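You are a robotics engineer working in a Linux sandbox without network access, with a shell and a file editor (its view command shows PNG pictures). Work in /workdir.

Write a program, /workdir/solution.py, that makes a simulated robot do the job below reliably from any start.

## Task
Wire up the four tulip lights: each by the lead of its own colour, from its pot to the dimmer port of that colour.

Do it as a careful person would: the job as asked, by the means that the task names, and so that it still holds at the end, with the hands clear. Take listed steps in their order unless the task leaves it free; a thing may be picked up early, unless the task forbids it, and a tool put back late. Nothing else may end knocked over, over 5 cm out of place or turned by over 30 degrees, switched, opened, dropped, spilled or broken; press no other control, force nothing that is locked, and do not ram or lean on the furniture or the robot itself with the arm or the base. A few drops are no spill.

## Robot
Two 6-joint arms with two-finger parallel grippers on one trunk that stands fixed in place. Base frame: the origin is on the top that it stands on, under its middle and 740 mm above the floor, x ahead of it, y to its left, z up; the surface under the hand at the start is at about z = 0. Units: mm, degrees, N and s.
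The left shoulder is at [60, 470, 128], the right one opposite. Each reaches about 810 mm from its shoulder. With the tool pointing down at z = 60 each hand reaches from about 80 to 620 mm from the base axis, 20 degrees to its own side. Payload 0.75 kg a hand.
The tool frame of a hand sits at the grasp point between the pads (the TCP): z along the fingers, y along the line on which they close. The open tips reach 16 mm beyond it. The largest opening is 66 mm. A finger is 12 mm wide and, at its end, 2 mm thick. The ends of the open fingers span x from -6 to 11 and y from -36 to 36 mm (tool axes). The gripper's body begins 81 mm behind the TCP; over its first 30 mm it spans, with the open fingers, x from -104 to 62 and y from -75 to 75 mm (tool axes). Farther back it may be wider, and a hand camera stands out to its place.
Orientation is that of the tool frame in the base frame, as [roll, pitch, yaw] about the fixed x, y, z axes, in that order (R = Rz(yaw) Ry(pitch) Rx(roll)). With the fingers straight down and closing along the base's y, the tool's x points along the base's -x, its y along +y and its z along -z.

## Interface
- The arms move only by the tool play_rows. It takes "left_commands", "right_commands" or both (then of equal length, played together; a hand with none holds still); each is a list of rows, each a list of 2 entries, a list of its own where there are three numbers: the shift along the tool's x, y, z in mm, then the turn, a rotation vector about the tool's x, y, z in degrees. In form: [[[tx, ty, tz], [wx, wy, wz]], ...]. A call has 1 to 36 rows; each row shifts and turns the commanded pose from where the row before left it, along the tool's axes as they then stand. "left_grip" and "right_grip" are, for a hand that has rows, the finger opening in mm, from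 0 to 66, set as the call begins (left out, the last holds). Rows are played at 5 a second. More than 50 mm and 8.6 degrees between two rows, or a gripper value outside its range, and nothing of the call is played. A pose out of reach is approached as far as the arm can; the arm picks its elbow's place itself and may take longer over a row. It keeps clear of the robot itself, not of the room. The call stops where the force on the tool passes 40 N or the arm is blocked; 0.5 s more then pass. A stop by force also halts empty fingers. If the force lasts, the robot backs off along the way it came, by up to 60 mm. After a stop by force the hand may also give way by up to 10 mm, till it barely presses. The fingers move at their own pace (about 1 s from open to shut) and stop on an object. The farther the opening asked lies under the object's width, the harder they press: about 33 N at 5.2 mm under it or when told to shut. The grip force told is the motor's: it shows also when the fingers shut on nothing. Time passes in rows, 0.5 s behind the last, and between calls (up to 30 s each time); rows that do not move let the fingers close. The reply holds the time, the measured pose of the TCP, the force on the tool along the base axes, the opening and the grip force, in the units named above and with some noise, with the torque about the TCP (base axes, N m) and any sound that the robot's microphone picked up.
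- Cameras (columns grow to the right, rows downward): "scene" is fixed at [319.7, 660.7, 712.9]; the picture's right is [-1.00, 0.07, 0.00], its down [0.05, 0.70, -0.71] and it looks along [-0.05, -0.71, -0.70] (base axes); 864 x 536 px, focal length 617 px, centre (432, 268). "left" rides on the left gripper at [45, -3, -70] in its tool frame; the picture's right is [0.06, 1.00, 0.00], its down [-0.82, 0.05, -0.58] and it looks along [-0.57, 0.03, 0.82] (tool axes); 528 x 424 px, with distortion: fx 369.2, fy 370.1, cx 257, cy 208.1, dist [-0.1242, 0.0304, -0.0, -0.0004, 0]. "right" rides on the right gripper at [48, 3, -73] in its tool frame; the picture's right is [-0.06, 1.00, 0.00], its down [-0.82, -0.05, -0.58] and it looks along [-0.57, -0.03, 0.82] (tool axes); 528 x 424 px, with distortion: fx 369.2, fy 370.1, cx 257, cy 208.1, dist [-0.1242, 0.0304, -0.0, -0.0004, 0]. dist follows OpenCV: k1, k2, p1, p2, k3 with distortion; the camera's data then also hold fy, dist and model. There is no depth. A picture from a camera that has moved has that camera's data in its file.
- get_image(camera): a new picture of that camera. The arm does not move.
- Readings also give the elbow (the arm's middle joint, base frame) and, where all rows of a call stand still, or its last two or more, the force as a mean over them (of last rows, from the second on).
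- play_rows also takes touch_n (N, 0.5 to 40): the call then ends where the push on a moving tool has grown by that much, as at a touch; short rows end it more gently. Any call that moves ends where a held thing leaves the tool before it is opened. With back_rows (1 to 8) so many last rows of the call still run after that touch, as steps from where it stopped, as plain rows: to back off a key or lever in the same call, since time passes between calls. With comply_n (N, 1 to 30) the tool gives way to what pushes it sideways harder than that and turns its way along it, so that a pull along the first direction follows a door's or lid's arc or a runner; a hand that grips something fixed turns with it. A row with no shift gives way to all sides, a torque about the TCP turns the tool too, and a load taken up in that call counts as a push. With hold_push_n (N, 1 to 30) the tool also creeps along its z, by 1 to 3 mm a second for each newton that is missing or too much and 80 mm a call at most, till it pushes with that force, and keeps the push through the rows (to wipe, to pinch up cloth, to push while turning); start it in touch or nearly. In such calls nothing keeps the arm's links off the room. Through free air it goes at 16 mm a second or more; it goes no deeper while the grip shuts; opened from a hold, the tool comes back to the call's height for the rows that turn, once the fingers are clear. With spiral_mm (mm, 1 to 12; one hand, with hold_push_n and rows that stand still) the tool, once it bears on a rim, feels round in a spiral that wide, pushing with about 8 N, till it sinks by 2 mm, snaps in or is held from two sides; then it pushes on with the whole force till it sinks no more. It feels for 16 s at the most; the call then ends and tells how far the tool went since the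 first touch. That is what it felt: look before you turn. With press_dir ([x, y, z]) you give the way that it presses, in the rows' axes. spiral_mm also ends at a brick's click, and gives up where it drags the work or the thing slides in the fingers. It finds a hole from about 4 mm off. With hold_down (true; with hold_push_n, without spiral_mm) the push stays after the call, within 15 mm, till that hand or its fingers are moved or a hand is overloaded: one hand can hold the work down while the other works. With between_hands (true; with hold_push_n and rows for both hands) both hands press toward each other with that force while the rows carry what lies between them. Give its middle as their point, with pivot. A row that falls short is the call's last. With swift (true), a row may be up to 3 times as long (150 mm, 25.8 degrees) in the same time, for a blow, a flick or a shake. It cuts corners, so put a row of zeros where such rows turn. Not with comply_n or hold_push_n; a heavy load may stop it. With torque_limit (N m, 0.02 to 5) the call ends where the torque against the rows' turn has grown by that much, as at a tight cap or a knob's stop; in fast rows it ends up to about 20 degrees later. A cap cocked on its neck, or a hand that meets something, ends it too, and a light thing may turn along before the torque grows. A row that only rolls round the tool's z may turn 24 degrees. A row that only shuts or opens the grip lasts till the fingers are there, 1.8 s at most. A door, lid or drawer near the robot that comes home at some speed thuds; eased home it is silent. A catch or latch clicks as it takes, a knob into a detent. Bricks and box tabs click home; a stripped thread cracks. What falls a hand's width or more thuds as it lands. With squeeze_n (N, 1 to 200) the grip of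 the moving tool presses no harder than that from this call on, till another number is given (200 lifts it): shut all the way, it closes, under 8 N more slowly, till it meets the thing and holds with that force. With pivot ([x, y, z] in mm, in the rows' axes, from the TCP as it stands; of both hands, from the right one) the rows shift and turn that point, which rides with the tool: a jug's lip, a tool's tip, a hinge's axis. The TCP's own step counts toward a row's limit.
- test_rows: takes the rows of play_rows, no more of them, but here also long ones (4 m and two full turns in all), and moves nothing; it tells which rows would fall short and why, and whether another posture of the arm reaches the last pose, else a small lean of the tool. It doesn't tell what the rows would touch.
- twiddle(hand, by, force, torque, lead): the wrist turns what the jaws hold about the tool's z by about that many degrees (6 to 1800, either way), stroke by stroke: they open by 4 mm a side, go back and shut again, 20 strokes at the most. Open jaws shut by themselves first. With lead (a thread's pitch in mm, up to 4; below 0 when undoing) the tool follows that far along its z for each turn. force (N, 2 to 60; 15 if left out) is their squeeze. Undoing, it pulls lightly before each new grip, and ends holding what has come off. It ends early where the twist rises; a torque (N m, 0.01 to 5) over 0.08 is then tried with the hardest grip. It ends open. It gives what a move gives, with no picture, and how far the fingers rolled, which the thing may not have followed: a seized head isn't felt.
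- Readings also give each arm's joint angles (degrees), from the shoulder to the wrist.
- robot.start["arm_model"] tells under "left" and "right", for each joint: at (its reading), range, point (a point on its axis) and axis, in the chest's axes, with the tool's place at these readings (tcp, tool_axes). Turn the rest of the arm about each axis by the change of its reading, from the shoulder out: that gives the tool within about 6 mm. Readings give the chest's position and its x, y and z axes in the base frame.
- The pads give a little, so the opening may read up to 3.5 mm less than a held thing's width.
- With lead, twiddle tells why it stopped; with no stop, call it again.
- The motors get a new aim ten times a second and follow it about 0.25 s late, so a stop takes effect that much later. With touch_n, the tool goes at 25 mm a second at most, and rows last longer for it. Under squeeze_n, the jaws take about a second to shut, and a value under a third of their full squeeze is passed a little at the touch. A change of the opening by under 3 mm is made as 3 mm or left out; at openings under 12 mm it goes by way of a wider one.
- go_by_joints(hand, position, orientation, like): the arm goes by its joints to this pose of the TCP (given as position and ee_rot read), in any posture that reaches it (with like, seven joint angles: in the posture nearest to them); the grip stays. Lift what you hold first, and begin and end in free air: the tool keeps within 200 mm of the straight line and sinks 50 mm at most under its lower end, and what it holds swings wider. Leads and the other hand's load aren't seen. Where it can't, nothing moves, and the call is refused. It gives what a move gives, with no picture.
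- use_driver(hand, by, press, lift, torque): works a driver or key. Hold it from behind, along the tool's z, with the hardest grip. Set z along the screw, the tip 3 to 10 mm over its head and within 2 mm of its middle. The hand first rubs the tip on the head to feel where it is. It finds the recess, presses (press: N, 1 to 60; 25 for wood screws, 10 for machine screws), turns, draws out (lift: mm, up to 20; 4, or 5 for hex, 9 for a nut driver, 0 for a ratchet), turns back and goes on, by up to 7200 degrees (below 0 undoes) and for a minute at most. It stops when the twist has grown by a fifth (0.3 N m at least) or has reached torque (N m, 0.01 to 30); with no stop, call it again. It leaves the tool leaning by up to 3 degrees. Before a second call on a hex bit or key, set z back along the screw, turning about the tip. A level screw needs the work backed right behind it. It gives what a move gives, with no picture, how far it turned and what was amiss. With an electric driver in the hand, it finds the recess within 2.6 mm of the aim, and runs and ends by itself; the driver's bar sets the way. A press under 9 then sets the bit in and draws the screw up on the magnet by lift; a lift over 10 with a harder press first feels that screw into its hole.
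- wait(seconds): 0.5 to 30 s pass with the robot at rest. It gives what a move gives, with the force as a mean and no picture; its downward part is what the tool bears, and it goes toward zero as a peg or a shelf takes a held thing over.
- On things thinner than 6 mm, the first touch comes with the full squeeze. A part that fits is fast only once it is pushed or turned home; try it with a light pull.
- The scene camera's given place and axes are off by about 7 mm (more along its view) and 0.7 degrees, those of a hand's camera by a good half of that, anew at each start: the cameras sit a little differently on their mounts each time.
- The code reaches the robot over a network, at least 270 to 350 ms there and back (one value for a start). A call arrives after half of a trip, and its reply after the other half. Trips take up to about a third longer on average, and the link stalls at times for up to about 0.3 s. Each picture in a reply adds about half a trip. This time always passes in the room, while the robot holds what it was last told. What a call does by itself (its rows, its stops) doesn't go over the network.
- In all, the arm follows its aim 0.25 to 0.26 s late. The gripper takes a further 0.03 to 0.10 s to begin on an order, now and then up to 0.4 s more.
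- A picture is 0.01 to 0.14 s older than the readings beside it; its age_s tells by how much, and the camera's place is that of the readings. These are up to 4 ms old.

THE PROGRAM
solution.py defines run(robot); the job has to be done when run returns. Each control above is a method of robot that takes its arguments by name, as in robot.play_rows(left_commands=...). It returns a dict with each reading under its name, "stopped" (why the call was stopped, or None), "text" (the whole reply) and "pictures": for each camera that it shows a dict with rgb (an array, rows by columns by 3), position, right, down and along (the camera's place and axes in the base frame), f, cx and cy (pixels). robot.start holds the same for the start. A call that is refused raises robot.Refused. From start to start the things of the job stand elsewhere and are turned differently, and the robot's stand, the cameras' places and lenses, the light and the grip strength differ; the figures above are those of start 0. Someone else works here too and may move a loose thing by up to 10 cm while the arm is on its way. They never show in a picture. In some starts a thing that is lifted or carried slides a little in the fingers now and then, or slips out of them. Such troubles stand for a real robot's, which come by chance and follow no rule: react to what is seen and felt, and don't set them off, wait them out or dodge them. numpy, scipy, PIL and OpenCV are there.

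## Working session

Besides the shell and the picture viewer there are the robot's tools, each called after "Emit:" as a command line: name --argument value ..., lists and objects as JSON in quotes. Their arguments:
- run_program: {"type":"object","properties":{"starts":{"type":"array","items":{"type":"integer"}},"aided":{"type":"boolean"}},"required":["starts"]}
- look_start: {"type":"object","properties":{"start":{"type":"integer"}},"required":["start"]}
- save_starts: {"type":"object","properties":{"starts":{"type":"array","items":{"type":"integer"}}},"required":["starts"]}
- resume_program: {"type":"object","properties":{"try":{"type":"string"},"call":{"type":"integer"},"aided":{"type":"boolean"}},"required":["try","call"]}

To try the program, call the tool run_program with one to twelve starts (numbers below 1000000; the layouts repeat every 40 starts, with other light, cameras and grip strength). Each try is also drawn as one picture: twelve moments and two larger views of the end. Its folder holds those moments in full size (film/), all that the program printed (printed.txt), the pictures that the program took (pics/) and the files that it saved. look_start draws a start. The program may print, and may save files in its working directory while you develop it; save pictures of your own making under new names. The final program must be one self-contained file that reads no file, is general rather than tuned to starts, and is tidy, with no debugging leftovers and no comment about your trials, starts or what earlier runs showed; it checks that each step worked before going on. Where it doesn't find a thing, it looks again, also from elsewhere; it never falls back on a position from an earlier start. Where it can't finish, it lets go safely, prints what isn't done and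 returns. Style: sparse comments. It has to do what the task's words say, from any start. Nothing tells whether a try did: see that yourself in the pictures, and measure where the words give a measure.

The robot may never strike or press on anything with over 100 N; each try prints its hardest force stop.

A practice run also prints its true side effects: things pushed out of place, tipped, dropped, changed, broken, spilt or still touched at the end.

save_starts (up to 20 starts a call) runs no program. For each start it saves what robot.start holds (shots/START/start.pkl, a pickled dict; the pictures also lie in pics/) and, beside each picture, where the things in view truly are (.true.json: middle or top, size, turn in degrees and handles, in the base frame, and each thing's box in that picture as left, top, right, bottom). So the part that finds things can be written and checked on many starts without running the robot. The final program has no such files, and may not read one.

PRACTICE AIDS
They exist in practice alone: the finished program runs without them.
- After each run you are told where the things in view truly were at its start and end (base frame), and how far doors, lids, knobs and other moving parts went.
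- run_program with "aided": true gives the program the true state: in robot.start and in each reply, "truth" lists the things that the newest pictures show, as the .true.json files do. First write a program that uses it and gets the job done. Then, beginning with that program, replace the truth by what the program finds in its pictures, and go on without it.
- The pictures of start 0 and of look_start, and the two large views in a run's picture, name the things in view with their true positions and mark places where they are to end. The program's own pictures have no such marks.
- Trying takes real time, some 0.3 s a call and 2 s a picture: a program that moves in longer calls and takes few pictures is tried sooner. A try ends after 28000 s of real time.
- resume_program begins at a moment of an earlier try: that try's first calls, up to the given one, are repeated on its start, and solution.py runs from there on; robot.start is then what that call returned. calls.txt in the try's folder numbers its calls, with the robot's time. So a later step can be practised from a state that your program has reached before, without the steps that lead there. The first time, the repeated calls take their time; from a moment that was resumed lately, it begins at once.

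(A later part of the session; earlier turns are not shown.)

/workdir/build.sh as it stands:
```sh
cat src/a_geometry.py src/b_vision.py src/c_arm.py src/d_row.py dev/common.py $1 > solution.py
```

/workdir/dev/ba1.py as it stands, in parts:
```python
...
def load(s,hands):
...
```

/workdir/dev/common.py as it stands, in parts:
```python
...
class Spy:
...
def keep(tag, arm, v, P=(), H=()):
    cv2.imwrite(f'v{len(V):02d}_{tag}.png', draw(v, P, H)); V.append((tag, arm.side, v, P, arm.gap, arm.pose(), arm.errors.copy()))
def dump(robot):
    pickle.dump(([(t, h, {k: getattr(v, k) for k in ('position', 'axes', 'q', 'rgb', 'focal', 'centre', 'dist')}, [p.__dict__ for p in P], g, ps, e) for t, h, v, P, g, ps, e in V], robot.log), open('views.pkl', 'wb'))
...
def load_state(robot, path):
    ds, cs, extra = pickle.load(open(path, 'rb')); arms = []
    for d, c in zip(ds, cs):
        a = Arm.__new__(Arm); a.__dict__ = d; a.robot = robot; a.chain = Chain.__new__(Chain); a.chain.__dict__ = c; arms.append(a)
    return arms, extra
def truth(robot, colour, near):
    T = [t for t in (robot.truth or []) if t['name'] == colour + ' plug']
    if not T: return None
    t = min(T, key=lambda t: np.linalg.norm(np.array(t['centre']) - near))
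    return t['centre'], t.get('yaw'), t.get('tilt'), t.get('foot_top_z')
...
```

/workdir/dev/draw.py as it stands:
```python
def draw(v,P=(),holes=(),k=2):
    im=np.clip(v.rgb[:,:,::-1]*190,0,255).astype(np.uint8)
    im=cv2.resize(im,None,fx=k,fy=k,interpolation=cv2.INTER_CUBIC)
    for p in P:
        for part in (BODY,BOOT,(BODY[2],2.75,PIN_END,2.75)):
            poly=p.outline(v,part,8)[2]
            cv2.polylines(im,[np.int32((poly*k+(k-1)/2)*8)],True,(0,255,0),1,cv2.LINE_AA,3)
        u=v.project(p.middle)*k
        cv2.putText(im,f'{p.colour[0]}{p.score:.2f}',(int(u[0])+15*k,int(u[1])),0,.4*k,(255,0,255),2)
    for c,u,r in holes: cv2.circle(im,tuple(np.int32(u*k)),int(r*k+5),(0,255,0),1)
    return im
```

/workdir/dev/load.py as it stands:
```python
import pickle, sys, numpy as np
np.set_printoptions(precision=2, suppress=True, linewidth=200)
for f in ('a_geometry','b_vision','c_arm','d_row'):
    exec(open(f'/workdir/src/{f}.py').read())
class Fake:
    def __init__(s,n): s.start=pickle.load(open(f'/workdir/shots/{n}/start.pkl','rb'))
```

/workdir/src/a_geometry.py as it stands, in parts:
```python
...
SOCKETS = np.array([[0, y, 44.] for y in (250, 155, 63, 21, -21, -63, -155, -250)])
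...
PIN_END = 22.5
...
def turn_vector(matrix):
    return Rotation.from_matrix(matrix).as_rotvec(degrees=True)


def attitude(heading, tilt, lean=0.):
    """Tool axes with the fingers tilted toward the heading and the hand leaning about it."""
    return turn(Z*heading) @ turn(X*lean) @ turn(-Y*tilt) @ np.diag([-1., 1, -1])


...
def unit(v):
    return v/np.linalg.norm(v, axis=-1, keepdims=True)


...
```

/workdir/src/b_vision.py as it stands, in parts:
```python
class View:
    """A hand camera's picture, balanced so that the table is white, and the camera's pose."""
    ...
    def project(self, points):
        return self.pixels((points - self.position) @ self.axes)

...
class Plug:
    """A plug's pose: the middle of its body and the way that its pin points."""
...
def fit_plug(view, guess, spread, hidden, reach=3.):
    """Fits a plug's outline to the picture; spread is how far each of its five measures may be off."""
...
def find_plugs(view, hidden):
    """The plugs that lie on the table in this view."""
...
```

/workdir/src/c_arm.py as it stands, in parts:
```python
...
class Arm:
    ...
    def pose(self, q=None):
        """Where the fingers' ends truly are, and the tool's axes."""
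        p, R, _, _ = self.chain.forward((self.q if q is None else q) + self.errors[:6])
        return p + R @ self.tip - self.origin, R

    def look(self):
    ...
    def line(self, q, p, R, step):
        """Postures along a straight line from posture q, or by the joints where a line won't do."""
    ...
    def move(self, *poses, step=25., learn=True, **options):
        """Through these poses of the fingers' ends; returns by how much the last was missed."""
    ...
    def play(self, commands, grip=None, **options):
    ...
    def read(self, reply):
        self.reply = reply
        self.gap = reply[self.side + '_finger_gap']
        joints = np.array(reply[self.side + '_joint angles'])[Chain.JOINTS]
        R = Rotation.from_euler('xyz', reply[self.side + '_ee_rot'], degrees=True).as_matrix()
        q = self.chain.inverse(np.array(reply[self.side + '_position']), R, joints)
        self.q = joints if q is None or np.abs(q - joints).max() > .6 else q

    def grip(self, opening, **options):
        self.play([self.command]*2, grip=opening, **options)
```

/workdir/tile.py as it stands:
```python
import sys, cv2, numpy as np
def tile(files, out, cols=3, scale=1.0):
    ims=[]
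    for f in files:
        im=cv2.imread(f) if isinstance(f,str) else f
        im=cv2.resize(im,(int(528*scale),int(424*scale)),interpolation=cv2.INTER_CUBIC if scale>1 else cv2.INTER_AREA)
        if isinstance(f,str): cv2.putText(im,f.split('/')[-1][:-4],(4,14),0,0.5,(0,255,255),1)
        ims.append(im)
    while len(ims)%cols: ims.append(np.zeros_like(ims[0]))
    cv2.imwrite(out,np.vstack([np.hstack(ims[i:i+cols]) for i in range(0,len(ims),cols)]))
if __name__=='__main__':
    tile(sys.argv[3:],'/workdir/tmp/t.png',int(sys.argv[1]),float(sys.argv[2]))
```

Emit:
resume_program --try "008_start1" --call 39 --aided true

```text
start 1: the program ran to its end; ended at 85 s after 14 calls; force stops 1, the hardest at 40 N; side effects: none; picture: runs/009_start1/film.png
truly, at the start (base frame, mm): red lead middle [196.0, 272.0, 3.0]; red plug middle [308.0, 297.0, 7.0], turned -95.0 degrees; red plug middle [301.0, 225.0, 7.0], turned -95.0 degrees; white lead middle [249.0, 95.0, 3.0]; white plug middle [362.0, 115.0, 7.0], turned -98.0 degrees; white plug middle [351.0, 44.0, 7.0], turned -98.0 degrees; yellow lead middle [227.0, -104.0, 3.0]; yellow plug middle [320.0, -38.0, 7.0], turned -73.0 degrees; yellow plug middle [341.0, -107.0, 7.0], turned -73.0 degrees; blue lead middle [205.0, -231.0, 3.0]; blue plug middle [309.0, -184.0, 7.0], turned -84.0 degrees; blue plug middle [317.0, -255.0, 7.0], turned -84.0 degrees
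truly, at the end (base frame, mm): red lead middle [239.0, 272.0, 11.0]; red plug middle [382.0, 280.0, 43.0], turned -89.0 degrees; red plug middle [301.0, 224.0, 7.0], turned -92.0 degrees; white lead middle [249.0, 95.0, 3.0]; white plug middle [362.0, 115.0, 7.0], turned -98.0 degrees; white plug middle [351.0, 44.0, 7.0], turned -98.0 degrees; yellow lead middle [227.0, -104.0, 3.0]; yellow plug middle [320.0, -38.0, 7.0], turned -73.0 degrees; yellow plug middle [341.0, -107.0, 7.0], turned -73.0 degrees; blue lead middle [205.0, -231.0, 3.0]; blue plug middle [309.0, -184.0, 7.0], turned -84.0 degrees; blue plug middle [317.0, -255.0, 7.0], turned -84.0 degrees
[-2.85  0.06 -0.17]
[-2.65  0.05 -0.27]
push 6 66.7 tip [ 1.55 -0.27  0.38] turn [-0.22  0.01  0.37] F [-15.11, 8.23, 5.96] [-16.6, 7.8, 6.8] held [-0.88  0.14 -1.53] 1.8 ([380.0, 280.0, 45.0], -89.0, 91, [37.0, 52.0])
push 12 70.5 tip [ 2.91 -0.12 -0.23] turn [-0.27  0.29  0.41] F [-21.5, 10.19, 6.95] [-19.1, 8.1, 5.0] held [-0.79  0.13 -1.78] 2.8 ([381.0, 280.0, 44.0], -89.0, 92, [37.0, 52.0])
push 18 74.3 tip [ 3.48 -0.09 -1.52] turn [-0.22  0.9   0.26] F [-28.41, 10.45, 7.23] [-32.9, 11.0, 6.9] held [-0.6   0.14 -2.03] 5.2 ([381.0, 280.0, 44.0], -89.0, 94, [35.0, 52.0])
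push 24 78.1 tip [ 4.5  -0.13 -2.21] turn [-0.15  1.34  0.18] F [-34.96, 10.64, 7.45] [-33.5, 10.0, 7.4] held [-0.25  0.14 -2.33] 6.7 ([382.0, 280.0, 43.0], -90.0, 95, [34.0, 52.0])
   >> 9 stopped in row 3 (left hand): the force on the tool passed its limit at 40 N (the readings are from after the stop); the commanded pose is now the measured one
push 30 80.0 tip [ 6.08 -0.13 -2.85] turn [0.02 1.47 0.09] F [-35.03, 10.93, 7.55] [-0.1, 2.1, -3.6] held [ 0.78  0.1  -3.24] 7.3 ([382.0, 280.0, 43.0], -90.0, 96, [34.0, 52.0])
([382.0, 280.0, 43.0], -89.0, 95, [34.0, 52.0])
```

```bash
cd /workdir; cat > dev/exp4.py <<'E'
def run(robot):
    robot = Spy(robot)
    try: go(robot)
    finally: dump(robot)
def go(robot):
    arms, (held,) = load_state(robot, '/workdir/runs/008_start1/state39.pkl'); arm = arms[0]; colour, k = 'red', 0
    R = attitude(0, 30)
    tip = lambda: arm.pose()[0] + arm.pose()[1] @ (held + X*PIN_END @ R) - SOCKETS[k]
    nohide = np.zeros((424, 528), bool)
    def report(n):
        v = arm.look(); p0, R0 = arm.pose()
        hp = fit_plug(v, Plug(colour, p0 + R0 @ held, np.degrees(np.arctan2(-R0[0, 1], R0[1, 1]))), (3, 1, 2, 1, 6), nohide)
        keep('push', arm, v, [hp])
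        print('push', n, round(arm.reply['time_s'], 1), 'tip', tip(), 'turn', turn_vector(R0 @ R.T), 'F', arm.reply['left_mean force'], arm.reply['left_ft_force'], 'held', (hp.middle - p0) @ R0, round(hp.rise, 1), truth(robot, colour, hp.middle + arm.origin))
    for d in ([2.5, 0, 0], [2.5, .5, .8], [2.5, .7, 1], [2, .7, 1], [2, .7, 1], [1.5, .7, 1], [1.5, .5, .5]):
        p, Rc = arm.command
        arm.play([(p + d, Rc)]*3); report(d)
        if arm.reply['left_mean force'][0] < -34: break
    p, Rc = arm.command
    arm.play([(p - [12, 3, 4], Rc)]*3); report('relax')
    arm.grip(66)
    p0, R0 = arm.pose()
    arm.move((p0 + [-15, 0, 40], R0), step=10)
    for p, hd, t, ln in (([-50, 215, 62], 60, 20, 0), ([-30, 215, 62], 80, 15, 0), ([-55, 250, 70], 0, -10, 0), ([-85, 190, 30], 80, 15, 0), ([-120, 192, 30], 0, -25, 0), ([-100, 192, 22], 90, -10, 0)):
        try: arm.move((p, attitude(hd, t, ln)), step=15)
        except Stopped as e: print(e, p); continue
        v = arm.look(); keep('side', arm, v, [Plug(colour, SOCKETS[k] - X*14.5, 0)])
        print(truth(robot, colour, SOCKETS[k] + arm.origin))
E
sh build.sh dev/exp4.py
```

```text
(no output)
```

Emit:
resume_program --try "008_start1" --call 39 --aided true

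```text
start 1: the program ran to its end; ended at 109 s after 29 calls; force stops 0; side effects: none; picture: runs/010_start1/film.png
truly, at the start (base frame, mm): red lead middle [196.0, 272.0, 3.0]; red plug middle [308.0, 297.0, 7.0], turned -95.0 degrees; red plug middle [301.0, 225.0, 7.0], turned -95.0 degrees; white lead middle [249.0, 95.0, 3.0]; white plug middle [362.0, 115.0, 7.0], turned -98.0 degrees; white plug middle [351.0, 44.0, 7.0], turned -98.0 degrees; yellow lead middle [227.0, -104.0, 3.0]; yellow plug middle [320.0, -38.0, 7.0], turned -73.0 degrees; yellow plug middle [341.0, -107.0, 7.0], turned -73.0 degrees; blue lead middle [205.0, -231.0, 3.0]; blue plug middle [309.0, -184.0, 7.0], turned -84.0 degrees; blue plug middle [317.0, -255.0, 7.0], turned -84.0 degrees
truly, at the end (base frame, mm): red lead middle [239.0, 272.0, 12.0]; red plug middle [381.0, 280.0, 45.0], turned -90.0 degrees; red plug middle [301.0, 224.0, 7.0], turned -92.0 degrees; white lead middle [249.0, 95.0, 3.0]; white plug middle [351.0, 44.0, 7.0], turned -98.0 degrees; yellow lead middle [227.0, -104.0, 3.0]; blue lead middle [205.0, -231.0, 3.0]; blue plug middle [309.0, -184.0, 7.0], turned -84.0 degrees; blue plug middle [317.0, -255.0, 7.0], turned -84.0 degrees
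push [2.5, 0, 0] 64.8 tip [ 0.09 -0.33  0.46] turn [-0.19 -0.03  0.25] F [-10.98, 6.6, 4.1] [-10.0, 5.5, 5.4] held [-0.75  0.14 -1.74] 1.6 ([378.0, 280.0, 45.0], -90.0, 91, [37.0, 52.0])
push [2.5, 0.5, 0.8] 66.9 tip [0.96 0.04 0.38] turn [-0.18  0.02  0.23] F [-15.61, 8.61, 3.69] [-15.7, 8.6, 3.0] held [-0.78  0.15 -1.69] 1.6 ([379.0, 280.0, 45.0], -90.0, 91, [37.0, 52.0])
push [2.5, 0.7, 1] 69.0 tip [1.31 0.07 0.44] turn [-0.18  0.2   0.07] F [-17.47, 7.72, 3.06] [-16.4, 7.6, 3.1] held [-0.81  0.12 -1.65] 1.5 ([379.0, 280.0, 45.0], -90.0, 90, [38.0, 52.0])
push [2, 0.7, 1] 71.2 tip [ 2.12 -0.1   0.35] turn [-0.26  0.42  0.17] F [-21.36, 10.28, 2.81] [-21.2, 9.6, 2.9] held [-0.77  0.12 -1.73] 1.3 ([380.0, 280.0, 45.0], -90.0, 90, [38.0, 52.0])
push [2, 0.7, 1] 73.2 tip [2.59 0.04 0.44] turn [-0.19  0.59  0.04] F [-23.25, 9.69, 1.75] [-23.0, 9.4, 2.2] held [-0.83  0.14 -1.62] 1.2 ([381.0, 280.0, 45.0], -90.0, 90, [38.0, 52.0])
push [1.5, 0.7, 1] 75.2 tip [2.64 0.06 0.52] turn [-0.14  0.77 -0.1 ] F [-23.96, 8.04, 1.6] [-23.2, 8.3, 1.2] held [-0.77  0.13 -1.7 ] 1.1 ([381.0, 280.0, 45.0], -90.0, 90, [38.0, 52.0])
push [1.5, 0.5, 0.5] 77.2 tip [ 3.34 -0.05  0.5 ] turn [-0.1   0.89 -0.25] F [-26.81, 7.12, 2.94] [-26.3, 8.0, 3.2] held [-0.81  0.11 -1.63] 1.1 ([381.0, 280.0, 45.0], -90.0, 90, [38.0, 52.0])
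push relax 79.1 tip [3.4  0.12 0.48] turn [-0.16 -0.04  0.45] F [2.47, -1.5, -0.13] [2.9, -2.1, 1.5] held [-0.81  0.13 -1.62] 1.8 ([381.0, 280.0, 45.0], -89.0, 91, [37.0, 52.0])
([381.0, 280.0, 45.0], -90.0, 91, [37.0, 52.0])
([381.0, 280.0, 45.0], -90.0, 91, [37.0, 52.0])
   >> 23 stopped in row 15 (left hand): the arm was blocked (hand on something outside); the commanded pose is now the measured one
stopped in row 15 (left hand): the arm was blocked (hand on something outside); the commanded pose is now the measured one [-55, 250, 70]
([381.0, 280.0, 45.0], -90.0, 91, [37.0, 52.0])
([381.0, 280.0, 45.0], -90.0, 91, [37.0, 52.0])
([381.0, 280.0, 45.0], -90.0, 91, [37.0, 52.0])
```

```bash
cd /workdir/runs/010_start1; ls . pics | tr '\n' ' '; python3 - <<'E'
import pickle,cv2,numpy as np,sys
sys.path.insert(0,'/workdir')
from tile import tile
V,log=pickle.load(open('views.pkl','rb'))
ims=[np.clip(v[2]['rgb'][:,:,::-1]*220,0,255).astype(np.uint8) for v in V if v[0]=='side']
tile(ims,'/workdir/tmp/t.png',3,1.25)
E
```

```text
.: calls.txt film film.png pics printed.txt solution.py v00_push.png v01_push.png v02_push.png v03_push.png v04_push.png v05_push.png v06_push.png v07_push.png v08_side.png v09_side.png v10_side.png v11_side.png v12_side.png views.pkl  pics: 052_left.json 052_left.png 055_left.json 055_left.png 057_left.json 057_left.png 059_left.json 059_left.png 062_left.json 062_left.png 064_left.json 064_left.png 066_left.json 066_left.png 069_left.json 069_left.png 074_left.json 074_left.png 077_left.json 077_left.png 081_left.json 081_left.png 084_left.json 084_left.png 087_left.json 087_left.png 
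```

View /workdir/tmp/t.png

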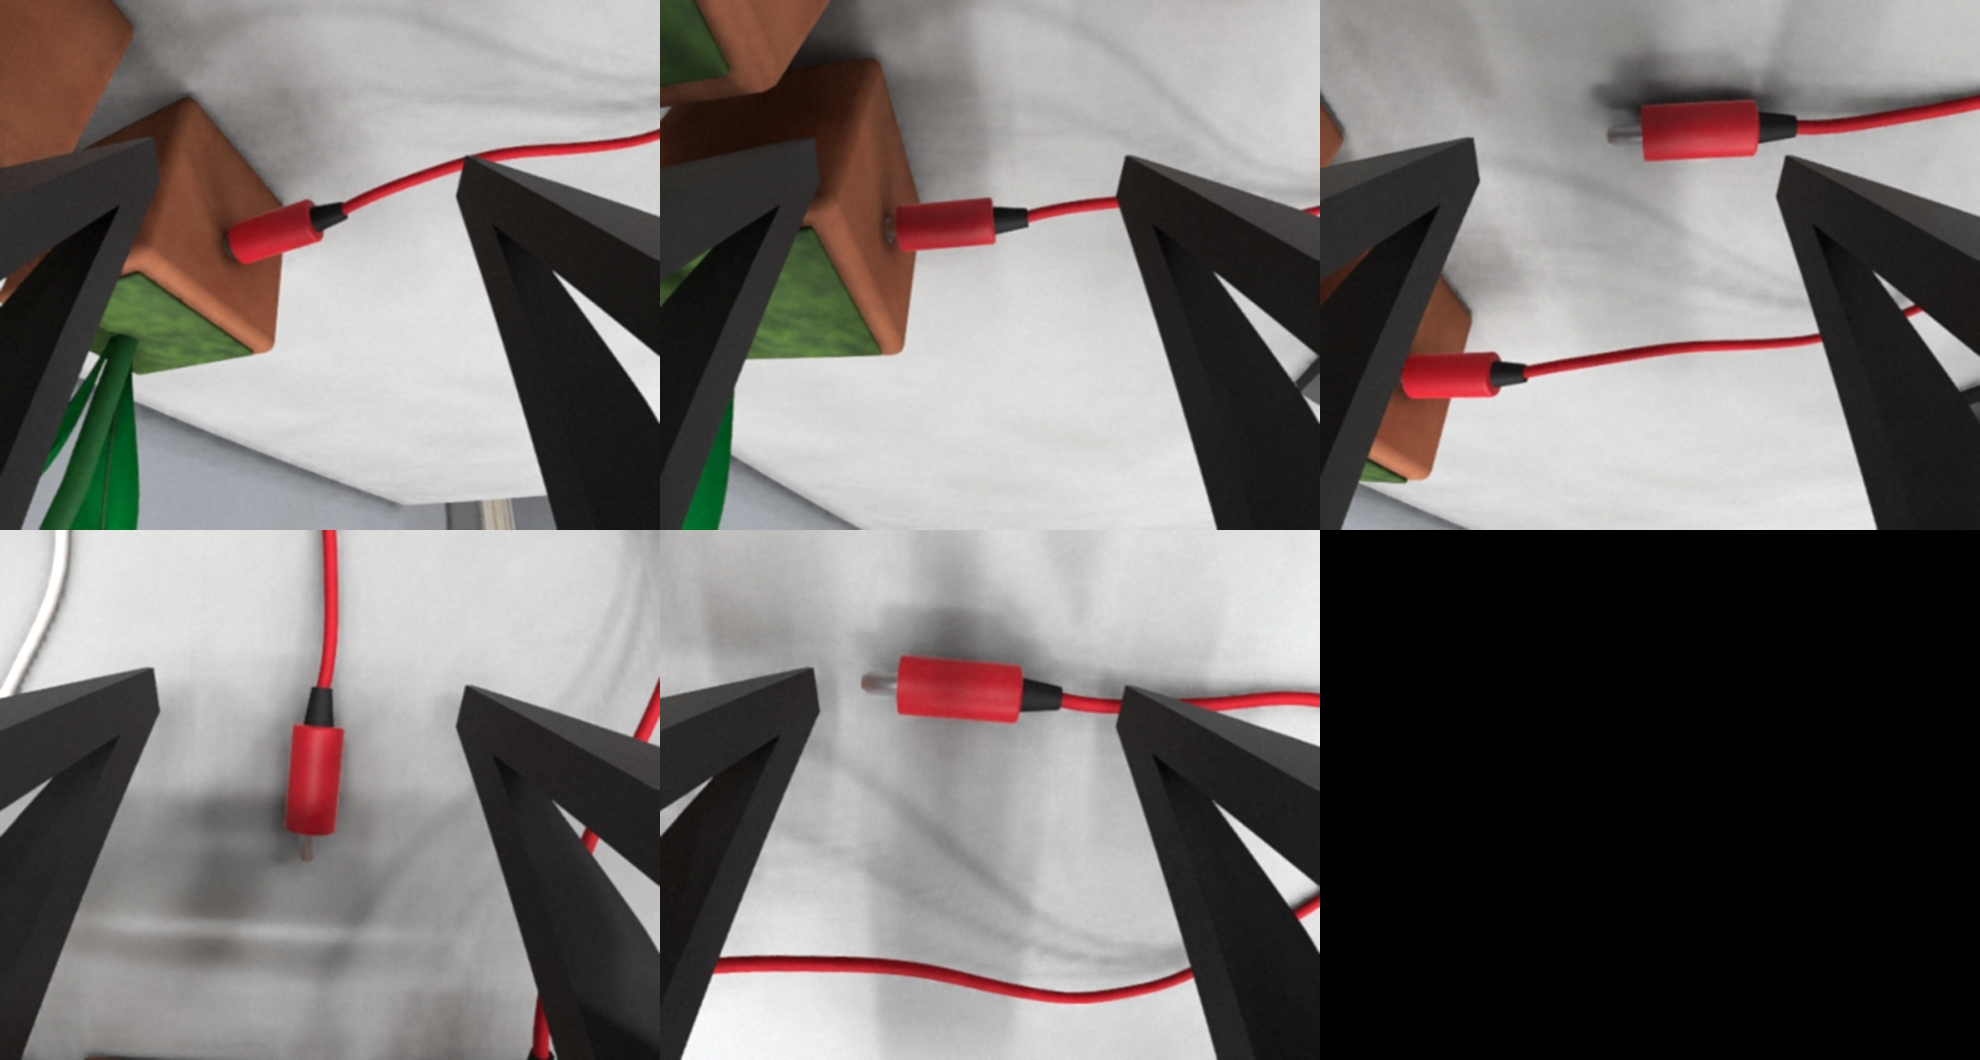

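```bash
cd /workdir; cat >> dev/load.py <<'E'
exec(open('/workdir/dev/draw.py').read())
sys.path.insert(0,'/workdir')
from tile import tile
def revive(d):
    v=View({'rgb':np.clip(d['rgb']*180,0,255),'f':d['focal'][0],'fy':d['focal'][1],'cx':d['centre'][0],'cy':d['centre'][1],'dist':d['dist']})
    v.position,v.axes,v.q=d['position'],d['axes'],d['q']
    return v
def rect(v,origin,ex,ey,w,h,k=12):
    a,b=np.meshgrid(np.arange(-w*k,w*k)/k,np.arange(-h*k,h*k)/k)
    uv=v.project(origin+a[...,None]*ex+b[...,None]*ey).astype(np.float32)
    im=np.clip(cv2.remap(v.rgb,uv,None,cv2.INTER_CUBIC)[:,:,::-1]*230,0,255).astype(np.uint8)
    for x in range(-w,w):
        cv2.line(im,((x+w)*k,0),((x+w)*k,20 if x%5 else 2*h*k if x%10==0 else 40),(0,255,0) if x else (255,0,0),1)
    for y in range(-h,h): cv2.line(im,(0,(y+h)*k),(20 if y%5 else 50,(y+h)*k),(0,255,0),1)
    return im
E
cat > tmp/a.py <<'E'
exec(open('/workdir/dev/load.py').read())
V,log=pickle.load(open('runs/010_start1/views.pkl','rb'))
S=[revive(v[2]) for v in V if v[0]=='side']
out=[]
for i in (2,4):
    v=S[i]; p=[p for p in find_plugs(v,np.zeros(v.value.shape,bool)) if p.colour=='red']
    p=min(p,key=lambda p:abs(p.middle[1]-192)); print(p.middle,p.heading,p.rise,v.position)
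    p=fit_plug(v,Plug('red',p.middle*[1,1,0]+7*Z,p.heading),(5,5,.01,12,.01),np.zeros(v.value.shape,bool));print(p.middle,p.heading)
    e=unit(np.cross(p.axis,v.position-p.middle))
    out.append(rect(v,p.middle,p.axis,e,32,11,24))
v=S[1]; c=SOCKETS[0]-X*14.5; print(v.position)
out.append(rect(v,c,X,unit(np.cross(X,v.position-c)),32,11,24))
cv2.imwrite('tmp/t.png',np.vstack(out))
E
python3 tmp/a.py
```

```text
[-97.31 194.39   6.37] -3.6772293629996398 2.024191936064213 [-94.03 125.08 104.64]
[-97.33 193.97   7.  ] -2.6240419466189167
[-97.35 194.08   6.33] -2.317238768237104 1.431157610021438 [-99.37 168.4  114.72]
[-97.4  193.96   7.  ] -1.9670956274684954
[-39.41 153.08 140.46]
```

View /workdir/tmp/t.png

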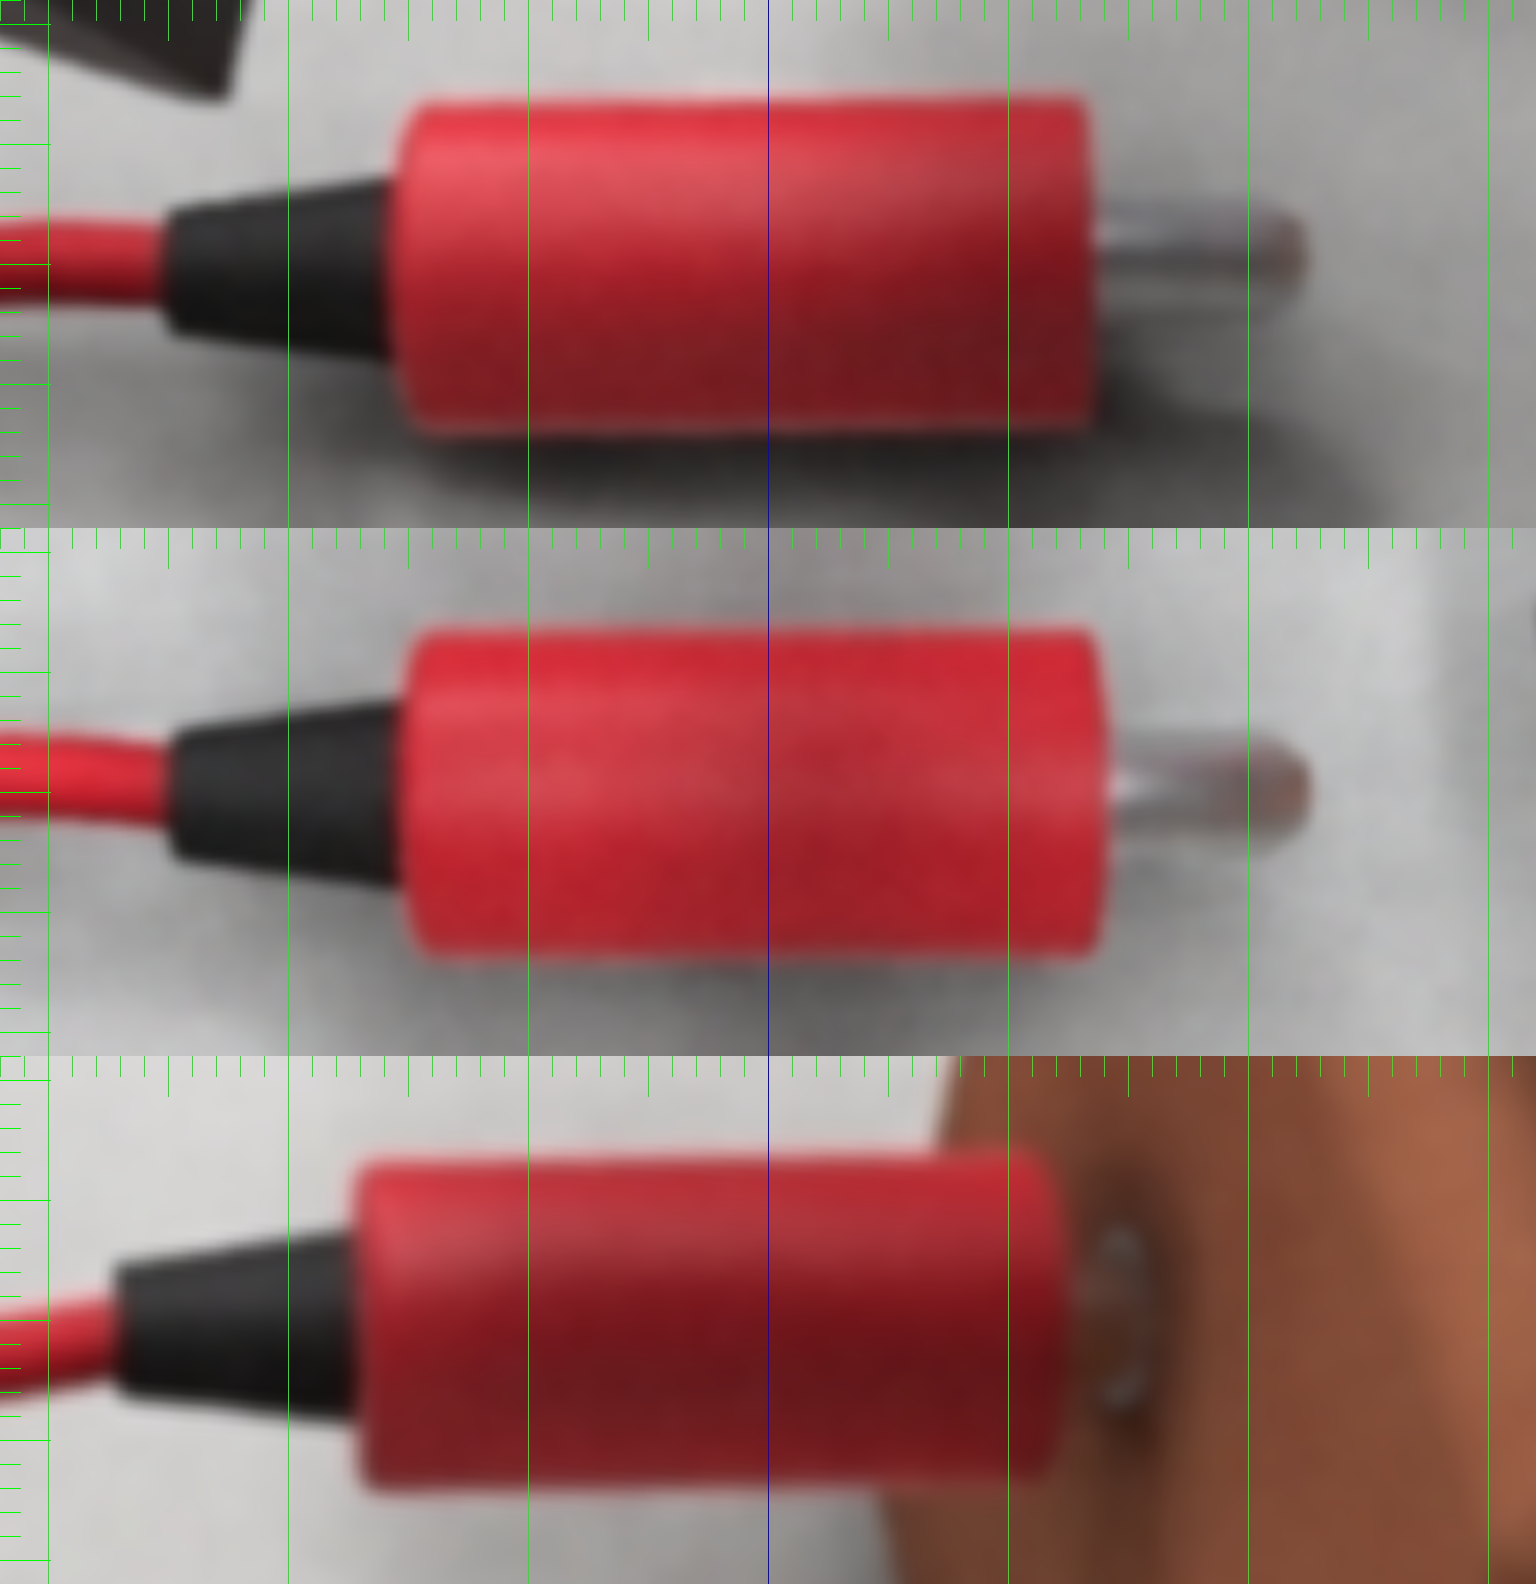

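```bash
cd /workdir; python3 - <<'E'
s=open('dev/exp4.py').read()
a=s.index("    for d in ([2.5, 0, 0]"); 
s=s[:a]+'''    for d in ([2.5, 0, 0], [5, 1.2, 1.8], [4, 1.4, 2], [3, 1.2, 1.5], [1.5, .5, .7], [1.5, .5, .7], [1.5, .5, .7], [1.2, .4, .6], [1.2, .4, .6], [1.2, .4, .6], [1.2, .4, .6], [1.2, .4, .6], [1.2, .4, .6]):
        p, Rc = arm.command
        try: arm.play([(p + d, Rc)]*4); report(d)
        except Stopped: report('stop'); break
    arm.command = arm.command
    p0, R0 = arm.pose()
    arm.move((p0, R0)); report('relax')
    arm.grip(66)
    p0, R0 = arm.pose()
    arm.move((p0 + [-15, 0, 40], R0), step=10)
    for p, hd, t, ln in (([-30, 215, 62], 80, 15, 0),):
        arm.move((p, attitude(hd, t, ln)), step=15)
        v = arm.look(); keep('side', arm, v, [Plug(colour, SOCKETS[k] - X*14.5, 0)])
        print(truth(robot, colour, SOCKETS[k] + arm.origin))
'''
open('dev/exp4.py','w').write(s)
E
sh build.sh dev/exp4.py
```

```text
(no output)
```

Emit:
resume_program --try "008_start1" --call 39 --aided true

```text
start 1: the program crashed; ended at 94 s after 28 calls; force stops 0; side effects: tulip red lead a is still touched; picture: runs/011_start1/film.png
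truly, at the start (base frame, mm): red lead middle [196.0, 272.0, 3.0]; red plug middle [308.0, 297.0, 7.0], turned -95.0 degrees; red plug middle [301.0, 225.0, 7.0], turned -95.0 degrees; white lead middle [249.0, 95.0, 3.0]; white plug middle [362.0, 115.0, 7.0], turned -98.0 degrees; white plug middle [351.0, 44.0, 7.0], turned -98.0 degrees; yellow lead middle [227.0, -104.0, 3.0]; yellow plug middle [320.0, -38.0, 7.0], turned -73.0 degrees; yellow plug middle [341.0, -107.0, 7.0], turned -73.0 degrees; blue lead middle [205.0, -231.0, 3.0]; blue plug middle [309.0, -184.0, 7.0], turned -84.0 degrees; blue plug middle [317.0, -255.0, 7.0], turned -84.0 degrees
truly, at the end (base frame, mm): red lead middle [241.0, 273.0, 13.0]; red plug middle [386.0, 280.0, 45.0], turned -90.0 degrees; red plug middle [301.0, 224.0, 7.0], turned -92.0 degrees; white lead middle [249.0, 95.0, 3.0]; white plug middle [362.0, 115.0, 7.0], turned -98.0 degrees; white plug middle [351.0, 44.0, 7.0], turned -98.0 degrees; yellow lead middle [227.0, -104.0, 3.0]; yellow plug middle [320.0, -38.0, 7.0], turned -73.0 degrees; yellow plug middle [341.0, -107.0, 7.0], turned -73.0 degrees; blue lead middle [205.0, -231.0, 3.0]; blue plug middle [309.0, -184.0, 7.0], turned -84.0 degrees; blue plug middle [317.0, -255.0, 7.0], turned -84.0 degrees
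, 280.0, 45.0], -90.0, 90, [38.0, 52.0])
push [1.5, 0.5, 0.7] 76.1 tip [ 4.87 -0.1   0.43] turn [-0.01  1.21 -0.28] F [-29.68, 8.39, 1.25] [-27.8, 7.4, 0.7] held [-0.72  0.12 -1.8 ] 0.6 ([383.0, 280.0, 45.0], -90.0, 90, [38.0, 52.0])
push [1.5, 0.5, 0.7] 78.3 tip [5.29 0.03 0.34] turn [ 0.05  1.31 -0.47] F [-27.98, 5.83, 0.19] [-27.6, 5.8, -0.5] held [-0.77  0.12 -1.69] 0.6 ([383.0, 280.0, 45.0], -90.0, 89, [38.0, 53.0])
   >> 15 heard: snap
push [1.2, 0.4, 0.6] 80.6 tip [6.77 0.11 0.51] turn [ 0.09  1.33 -0.5 ] F [-28.1, 6.16, -0.55] [-27.7, 5.8, 0.4] held [-0.83  0.11 -1.59] 0.6 ([385.0, 280.0, 45.0], -90.0, 89, [38.0, 53.0])
push [1.2, 0.4, 0.6] 82.8 tip [7.23 0.11 0.51] turn [ 0.11  1.39 -0.57] F [-25.58, 2.96, -0.11] [-26.2, 2.7, -0.8] held [-0.89  0.1  -1.47] 0.6 ([385.0, 280.0, 45.0], -90.0, 89, [38.0, 53.0])
push [1.2, 0.4, 0.6] 85.0 tip [ 7.6  -0.    0.44] turn [ 0.1   1.54 -0.7 ] F [-26.74, 2.57, -1.08] [-26.4, 1.8, -1.0] held [-0.86  0.1  -1.51] 0.5 ([386.0, 280.0, 45.0], -91.0, 89, [38.0, 53.0])
push [1.2, 0.4, 0.6] 87.2 tip [7.68 0.2  0.43] turn [-0.09  1.65 -0.44] F [-31.77, 4.82, 0.98] [-31.4, 4.5, 1.3] held [-0.7   0.11 -1.76] 0.2 ([386.0, 280.0, 45.0], -90.0, 89, [38.0, 53.0])
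push [1.2, 0.4, 0.6] 89.5 tip [7.69 0.11 0.34] turn [-0.08  1.86 -0.45] F [-31.74, 5.5, -3.25] [-32.1, 6.6, -3.7] held [-0.68  0.12 -1.8 ] 0.1 ([386.0, 280.0, 45.0], -90.0, 89, [38.0, 53.0])
push [1.2, 0.4, 0.6] 91.6 tip [7.64 0.19 0.15] turn [-0.06  2.03 -0.54] F [-36.23, 5.11, -0.86] [-36.7, 5.6, -0.7] held [-0.76  0.09 -1.56] 0.4 ([386.0, 280.0, 45.0], -90.0, 89, [38.0, 53.0])
Traceback (most recent call last):
  File "solution.py", line 674, in run
    try: go(robot)
         ~~^^^^^^^
  File "solution.py", line 692, in go
    arm.move((p0, R0)); report('relax')
                        ~~~~~~^^^^^^^^^
  File "solution.py", line 685, in report
    print('push', n, round(arm.reply['time_s'], 1), 'tip', tip(), 'turn', turn_vector(R0 @ R.T), 'F', arm.reply['left_mean force'], arm.reply['left_ft_force'], 'held', (hp.middle - p0) @ R0, round(hp.rise, 1), truth(robot, colour, hp.middle + arm.origin))
                                                                                                      ~~~~~~~~~^^^^^^^^^^^^^^^^^^^
KeyError: 'left_mean force'
```

```bash
cd /workdir; head -12 runs/011_start1/printed.txt | cut -c1-230; python3 -c "
import pickle
V,log=pickle.load(open('runs/011_start1/views.pkl','rb'))
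print(log[14][2].keys()); print({k:v for k,v in log[14][2].items() if 'hear' in k or 'sound' in k})"
```

```text
push [2.5, 0, 0] 65.0 tip [ 0.09 -0.31  0.46] turn [-0.19 -0.03  0.27] F [-10.88, 6.6, 4.37] [-9.9, 5.6, 5.4] held [-0.73  0.14 -1.76] 1.6 ([378.0, 280.0, 45.0], -90.0, 91, [37.0, 52.0])
push [5, 1.2, 1.8] 67.2 tip [1.41 0.05 0.45] turn [-0.15  0.2   0.04] F [-17.84, 8.23, 3.36] [-17.7, 8.1, 2.7] held [-0.79  0.15 -1.7 ] 1.5 ([379.0, 280.0, 45.0], -90.0, 90, [38.0, 52.0])
push [4, 1.4, 2] 69.4 tip [2.55 0.01 0.29] turn [-0.26  0.5   0.06] F [-23.93, 9.63, 4.18] [-24.8, 8.7, 3.9] held [-0.78  0.11 -1.71] 1.2 ([381.0, 280.0, 45.0], -90.0, 90, [38.0, 52.0])
push [3, 1.2, 1.5] 71.6 tip [3.52 0.04 0.37] turn [-0.19  0.91 -0.03] F [-28.32, 9.75, 2.86] [-28.4, 9.7, 3.8] held [-0.76  0.12 -1.74] 0.9 ([382.0, 280.0, 45.0], -90.0, 90, [38.0, 52.0])
push [1.5, 0.5, 0.7] 73.9 tip [ 3.69 -0.25  0.49] turn [-0.17  1.06 -0.11] F [-27.46, 7.95, 2.51] [-27.7, 8.0, 1.8] held [-0.89  0.11 -1.48] 0.9 ([382.0, 280.0, 45.0], -90.0, 90, [38.0, 52.0])
push [1.5, 0.5, 0.7] 76.1 tip [ 4.87 -0.1   0.43] turn [-0.01  1.21 -0.28] F [-29.68, 8.39, 1.25] [-27.8, 7.4, 0.7] held [-0.72  0.12 -1.8 ] 0.6 ([383.0, 280.0, 45.0], -90.0, 90, [38.0, 52.0])
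push [1.5, 0.5, 0.7] 78.3 tip [5.29 0.03 0.34] turn [ 0.05  1.31 -0.47] F [-27.98, 5.83, 0.19] [-27.6, 5.8, -0.5] held [-0.77  0.12 -1.69] 0.6 ([383.0, 280.0, 45.0], -90.0, 89, [38.0, 53.0])
   >> 15 heard: snap
push [1.2, 0.4, 0.6] 80.6 tip [6.77 0.11 0.51] turn [ 0.09  1.33 -0.5 ] F [-28.1, 6.16, -0.55] [-27.7, 5.8, 0.4] held [-0.83  0.11 -1.59] 0.6 ([385.0, 280.0, 45.0], -90.0, 89, [38.0, 53.0])
push [1.2, 0.4, 0.6] 82.8 tip [7.23 0.11 0.51] turn [ 0.11  1.39 -0.57] F [-25.58, 2.96, -0.11] [-26.2, 2.7, -0.8] held [-0.89  0.1  -1.47] 0.6 ([385.0, 280.0, 45.0], -90.0, 89, [38.0, 53.0])
push [1.2, 0.4, 0.6] 85.0 tip [ 7.6  -0.    0.44] turn [ 0.1   1.54 -0.7 ] F [-26.74, 2.57, -1.08] [-26.4, 1.8, -1.0] held [-0.86  0.1  -1.51] 0.5 ([386.0, 280.0, 45.0], -91.0, 89, [38.0, 53.0])
push [1.2, 0.4, 0.6] 87.2 tip [7.68 0.2  0.43] turn [-0.09  1.65 -0.44] F [-31.77, 4.82, 0.98] [-31.4, 4.5, 1.3] held [-0.7   0.11 -1.76] 0.2 ([386.0, 280.0, 45.0], -90.0, 89, [38.0, 53.0])
dict_keys(['stopped', 'text', 'time_s', 'left_position', 'left_ee_rot', 'left_ft_force', 'left_mean force', 'left_torque', 'left_finger_gap', 'left_grasp_force', 'left_joint angles', 'left_elbow', 'right_position', 'right_ee_rot', 'right_ft_force', 'right_mean force', 'right_torque', 'right_finger_gap', 'right_grasp_force', 'right_joint angles', 'right_elbow', "left joints allow a turn about the tool's z of", 'chest position', 'chest axes', 'heard', 'truth'])
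{'heard': 'snap'}
```

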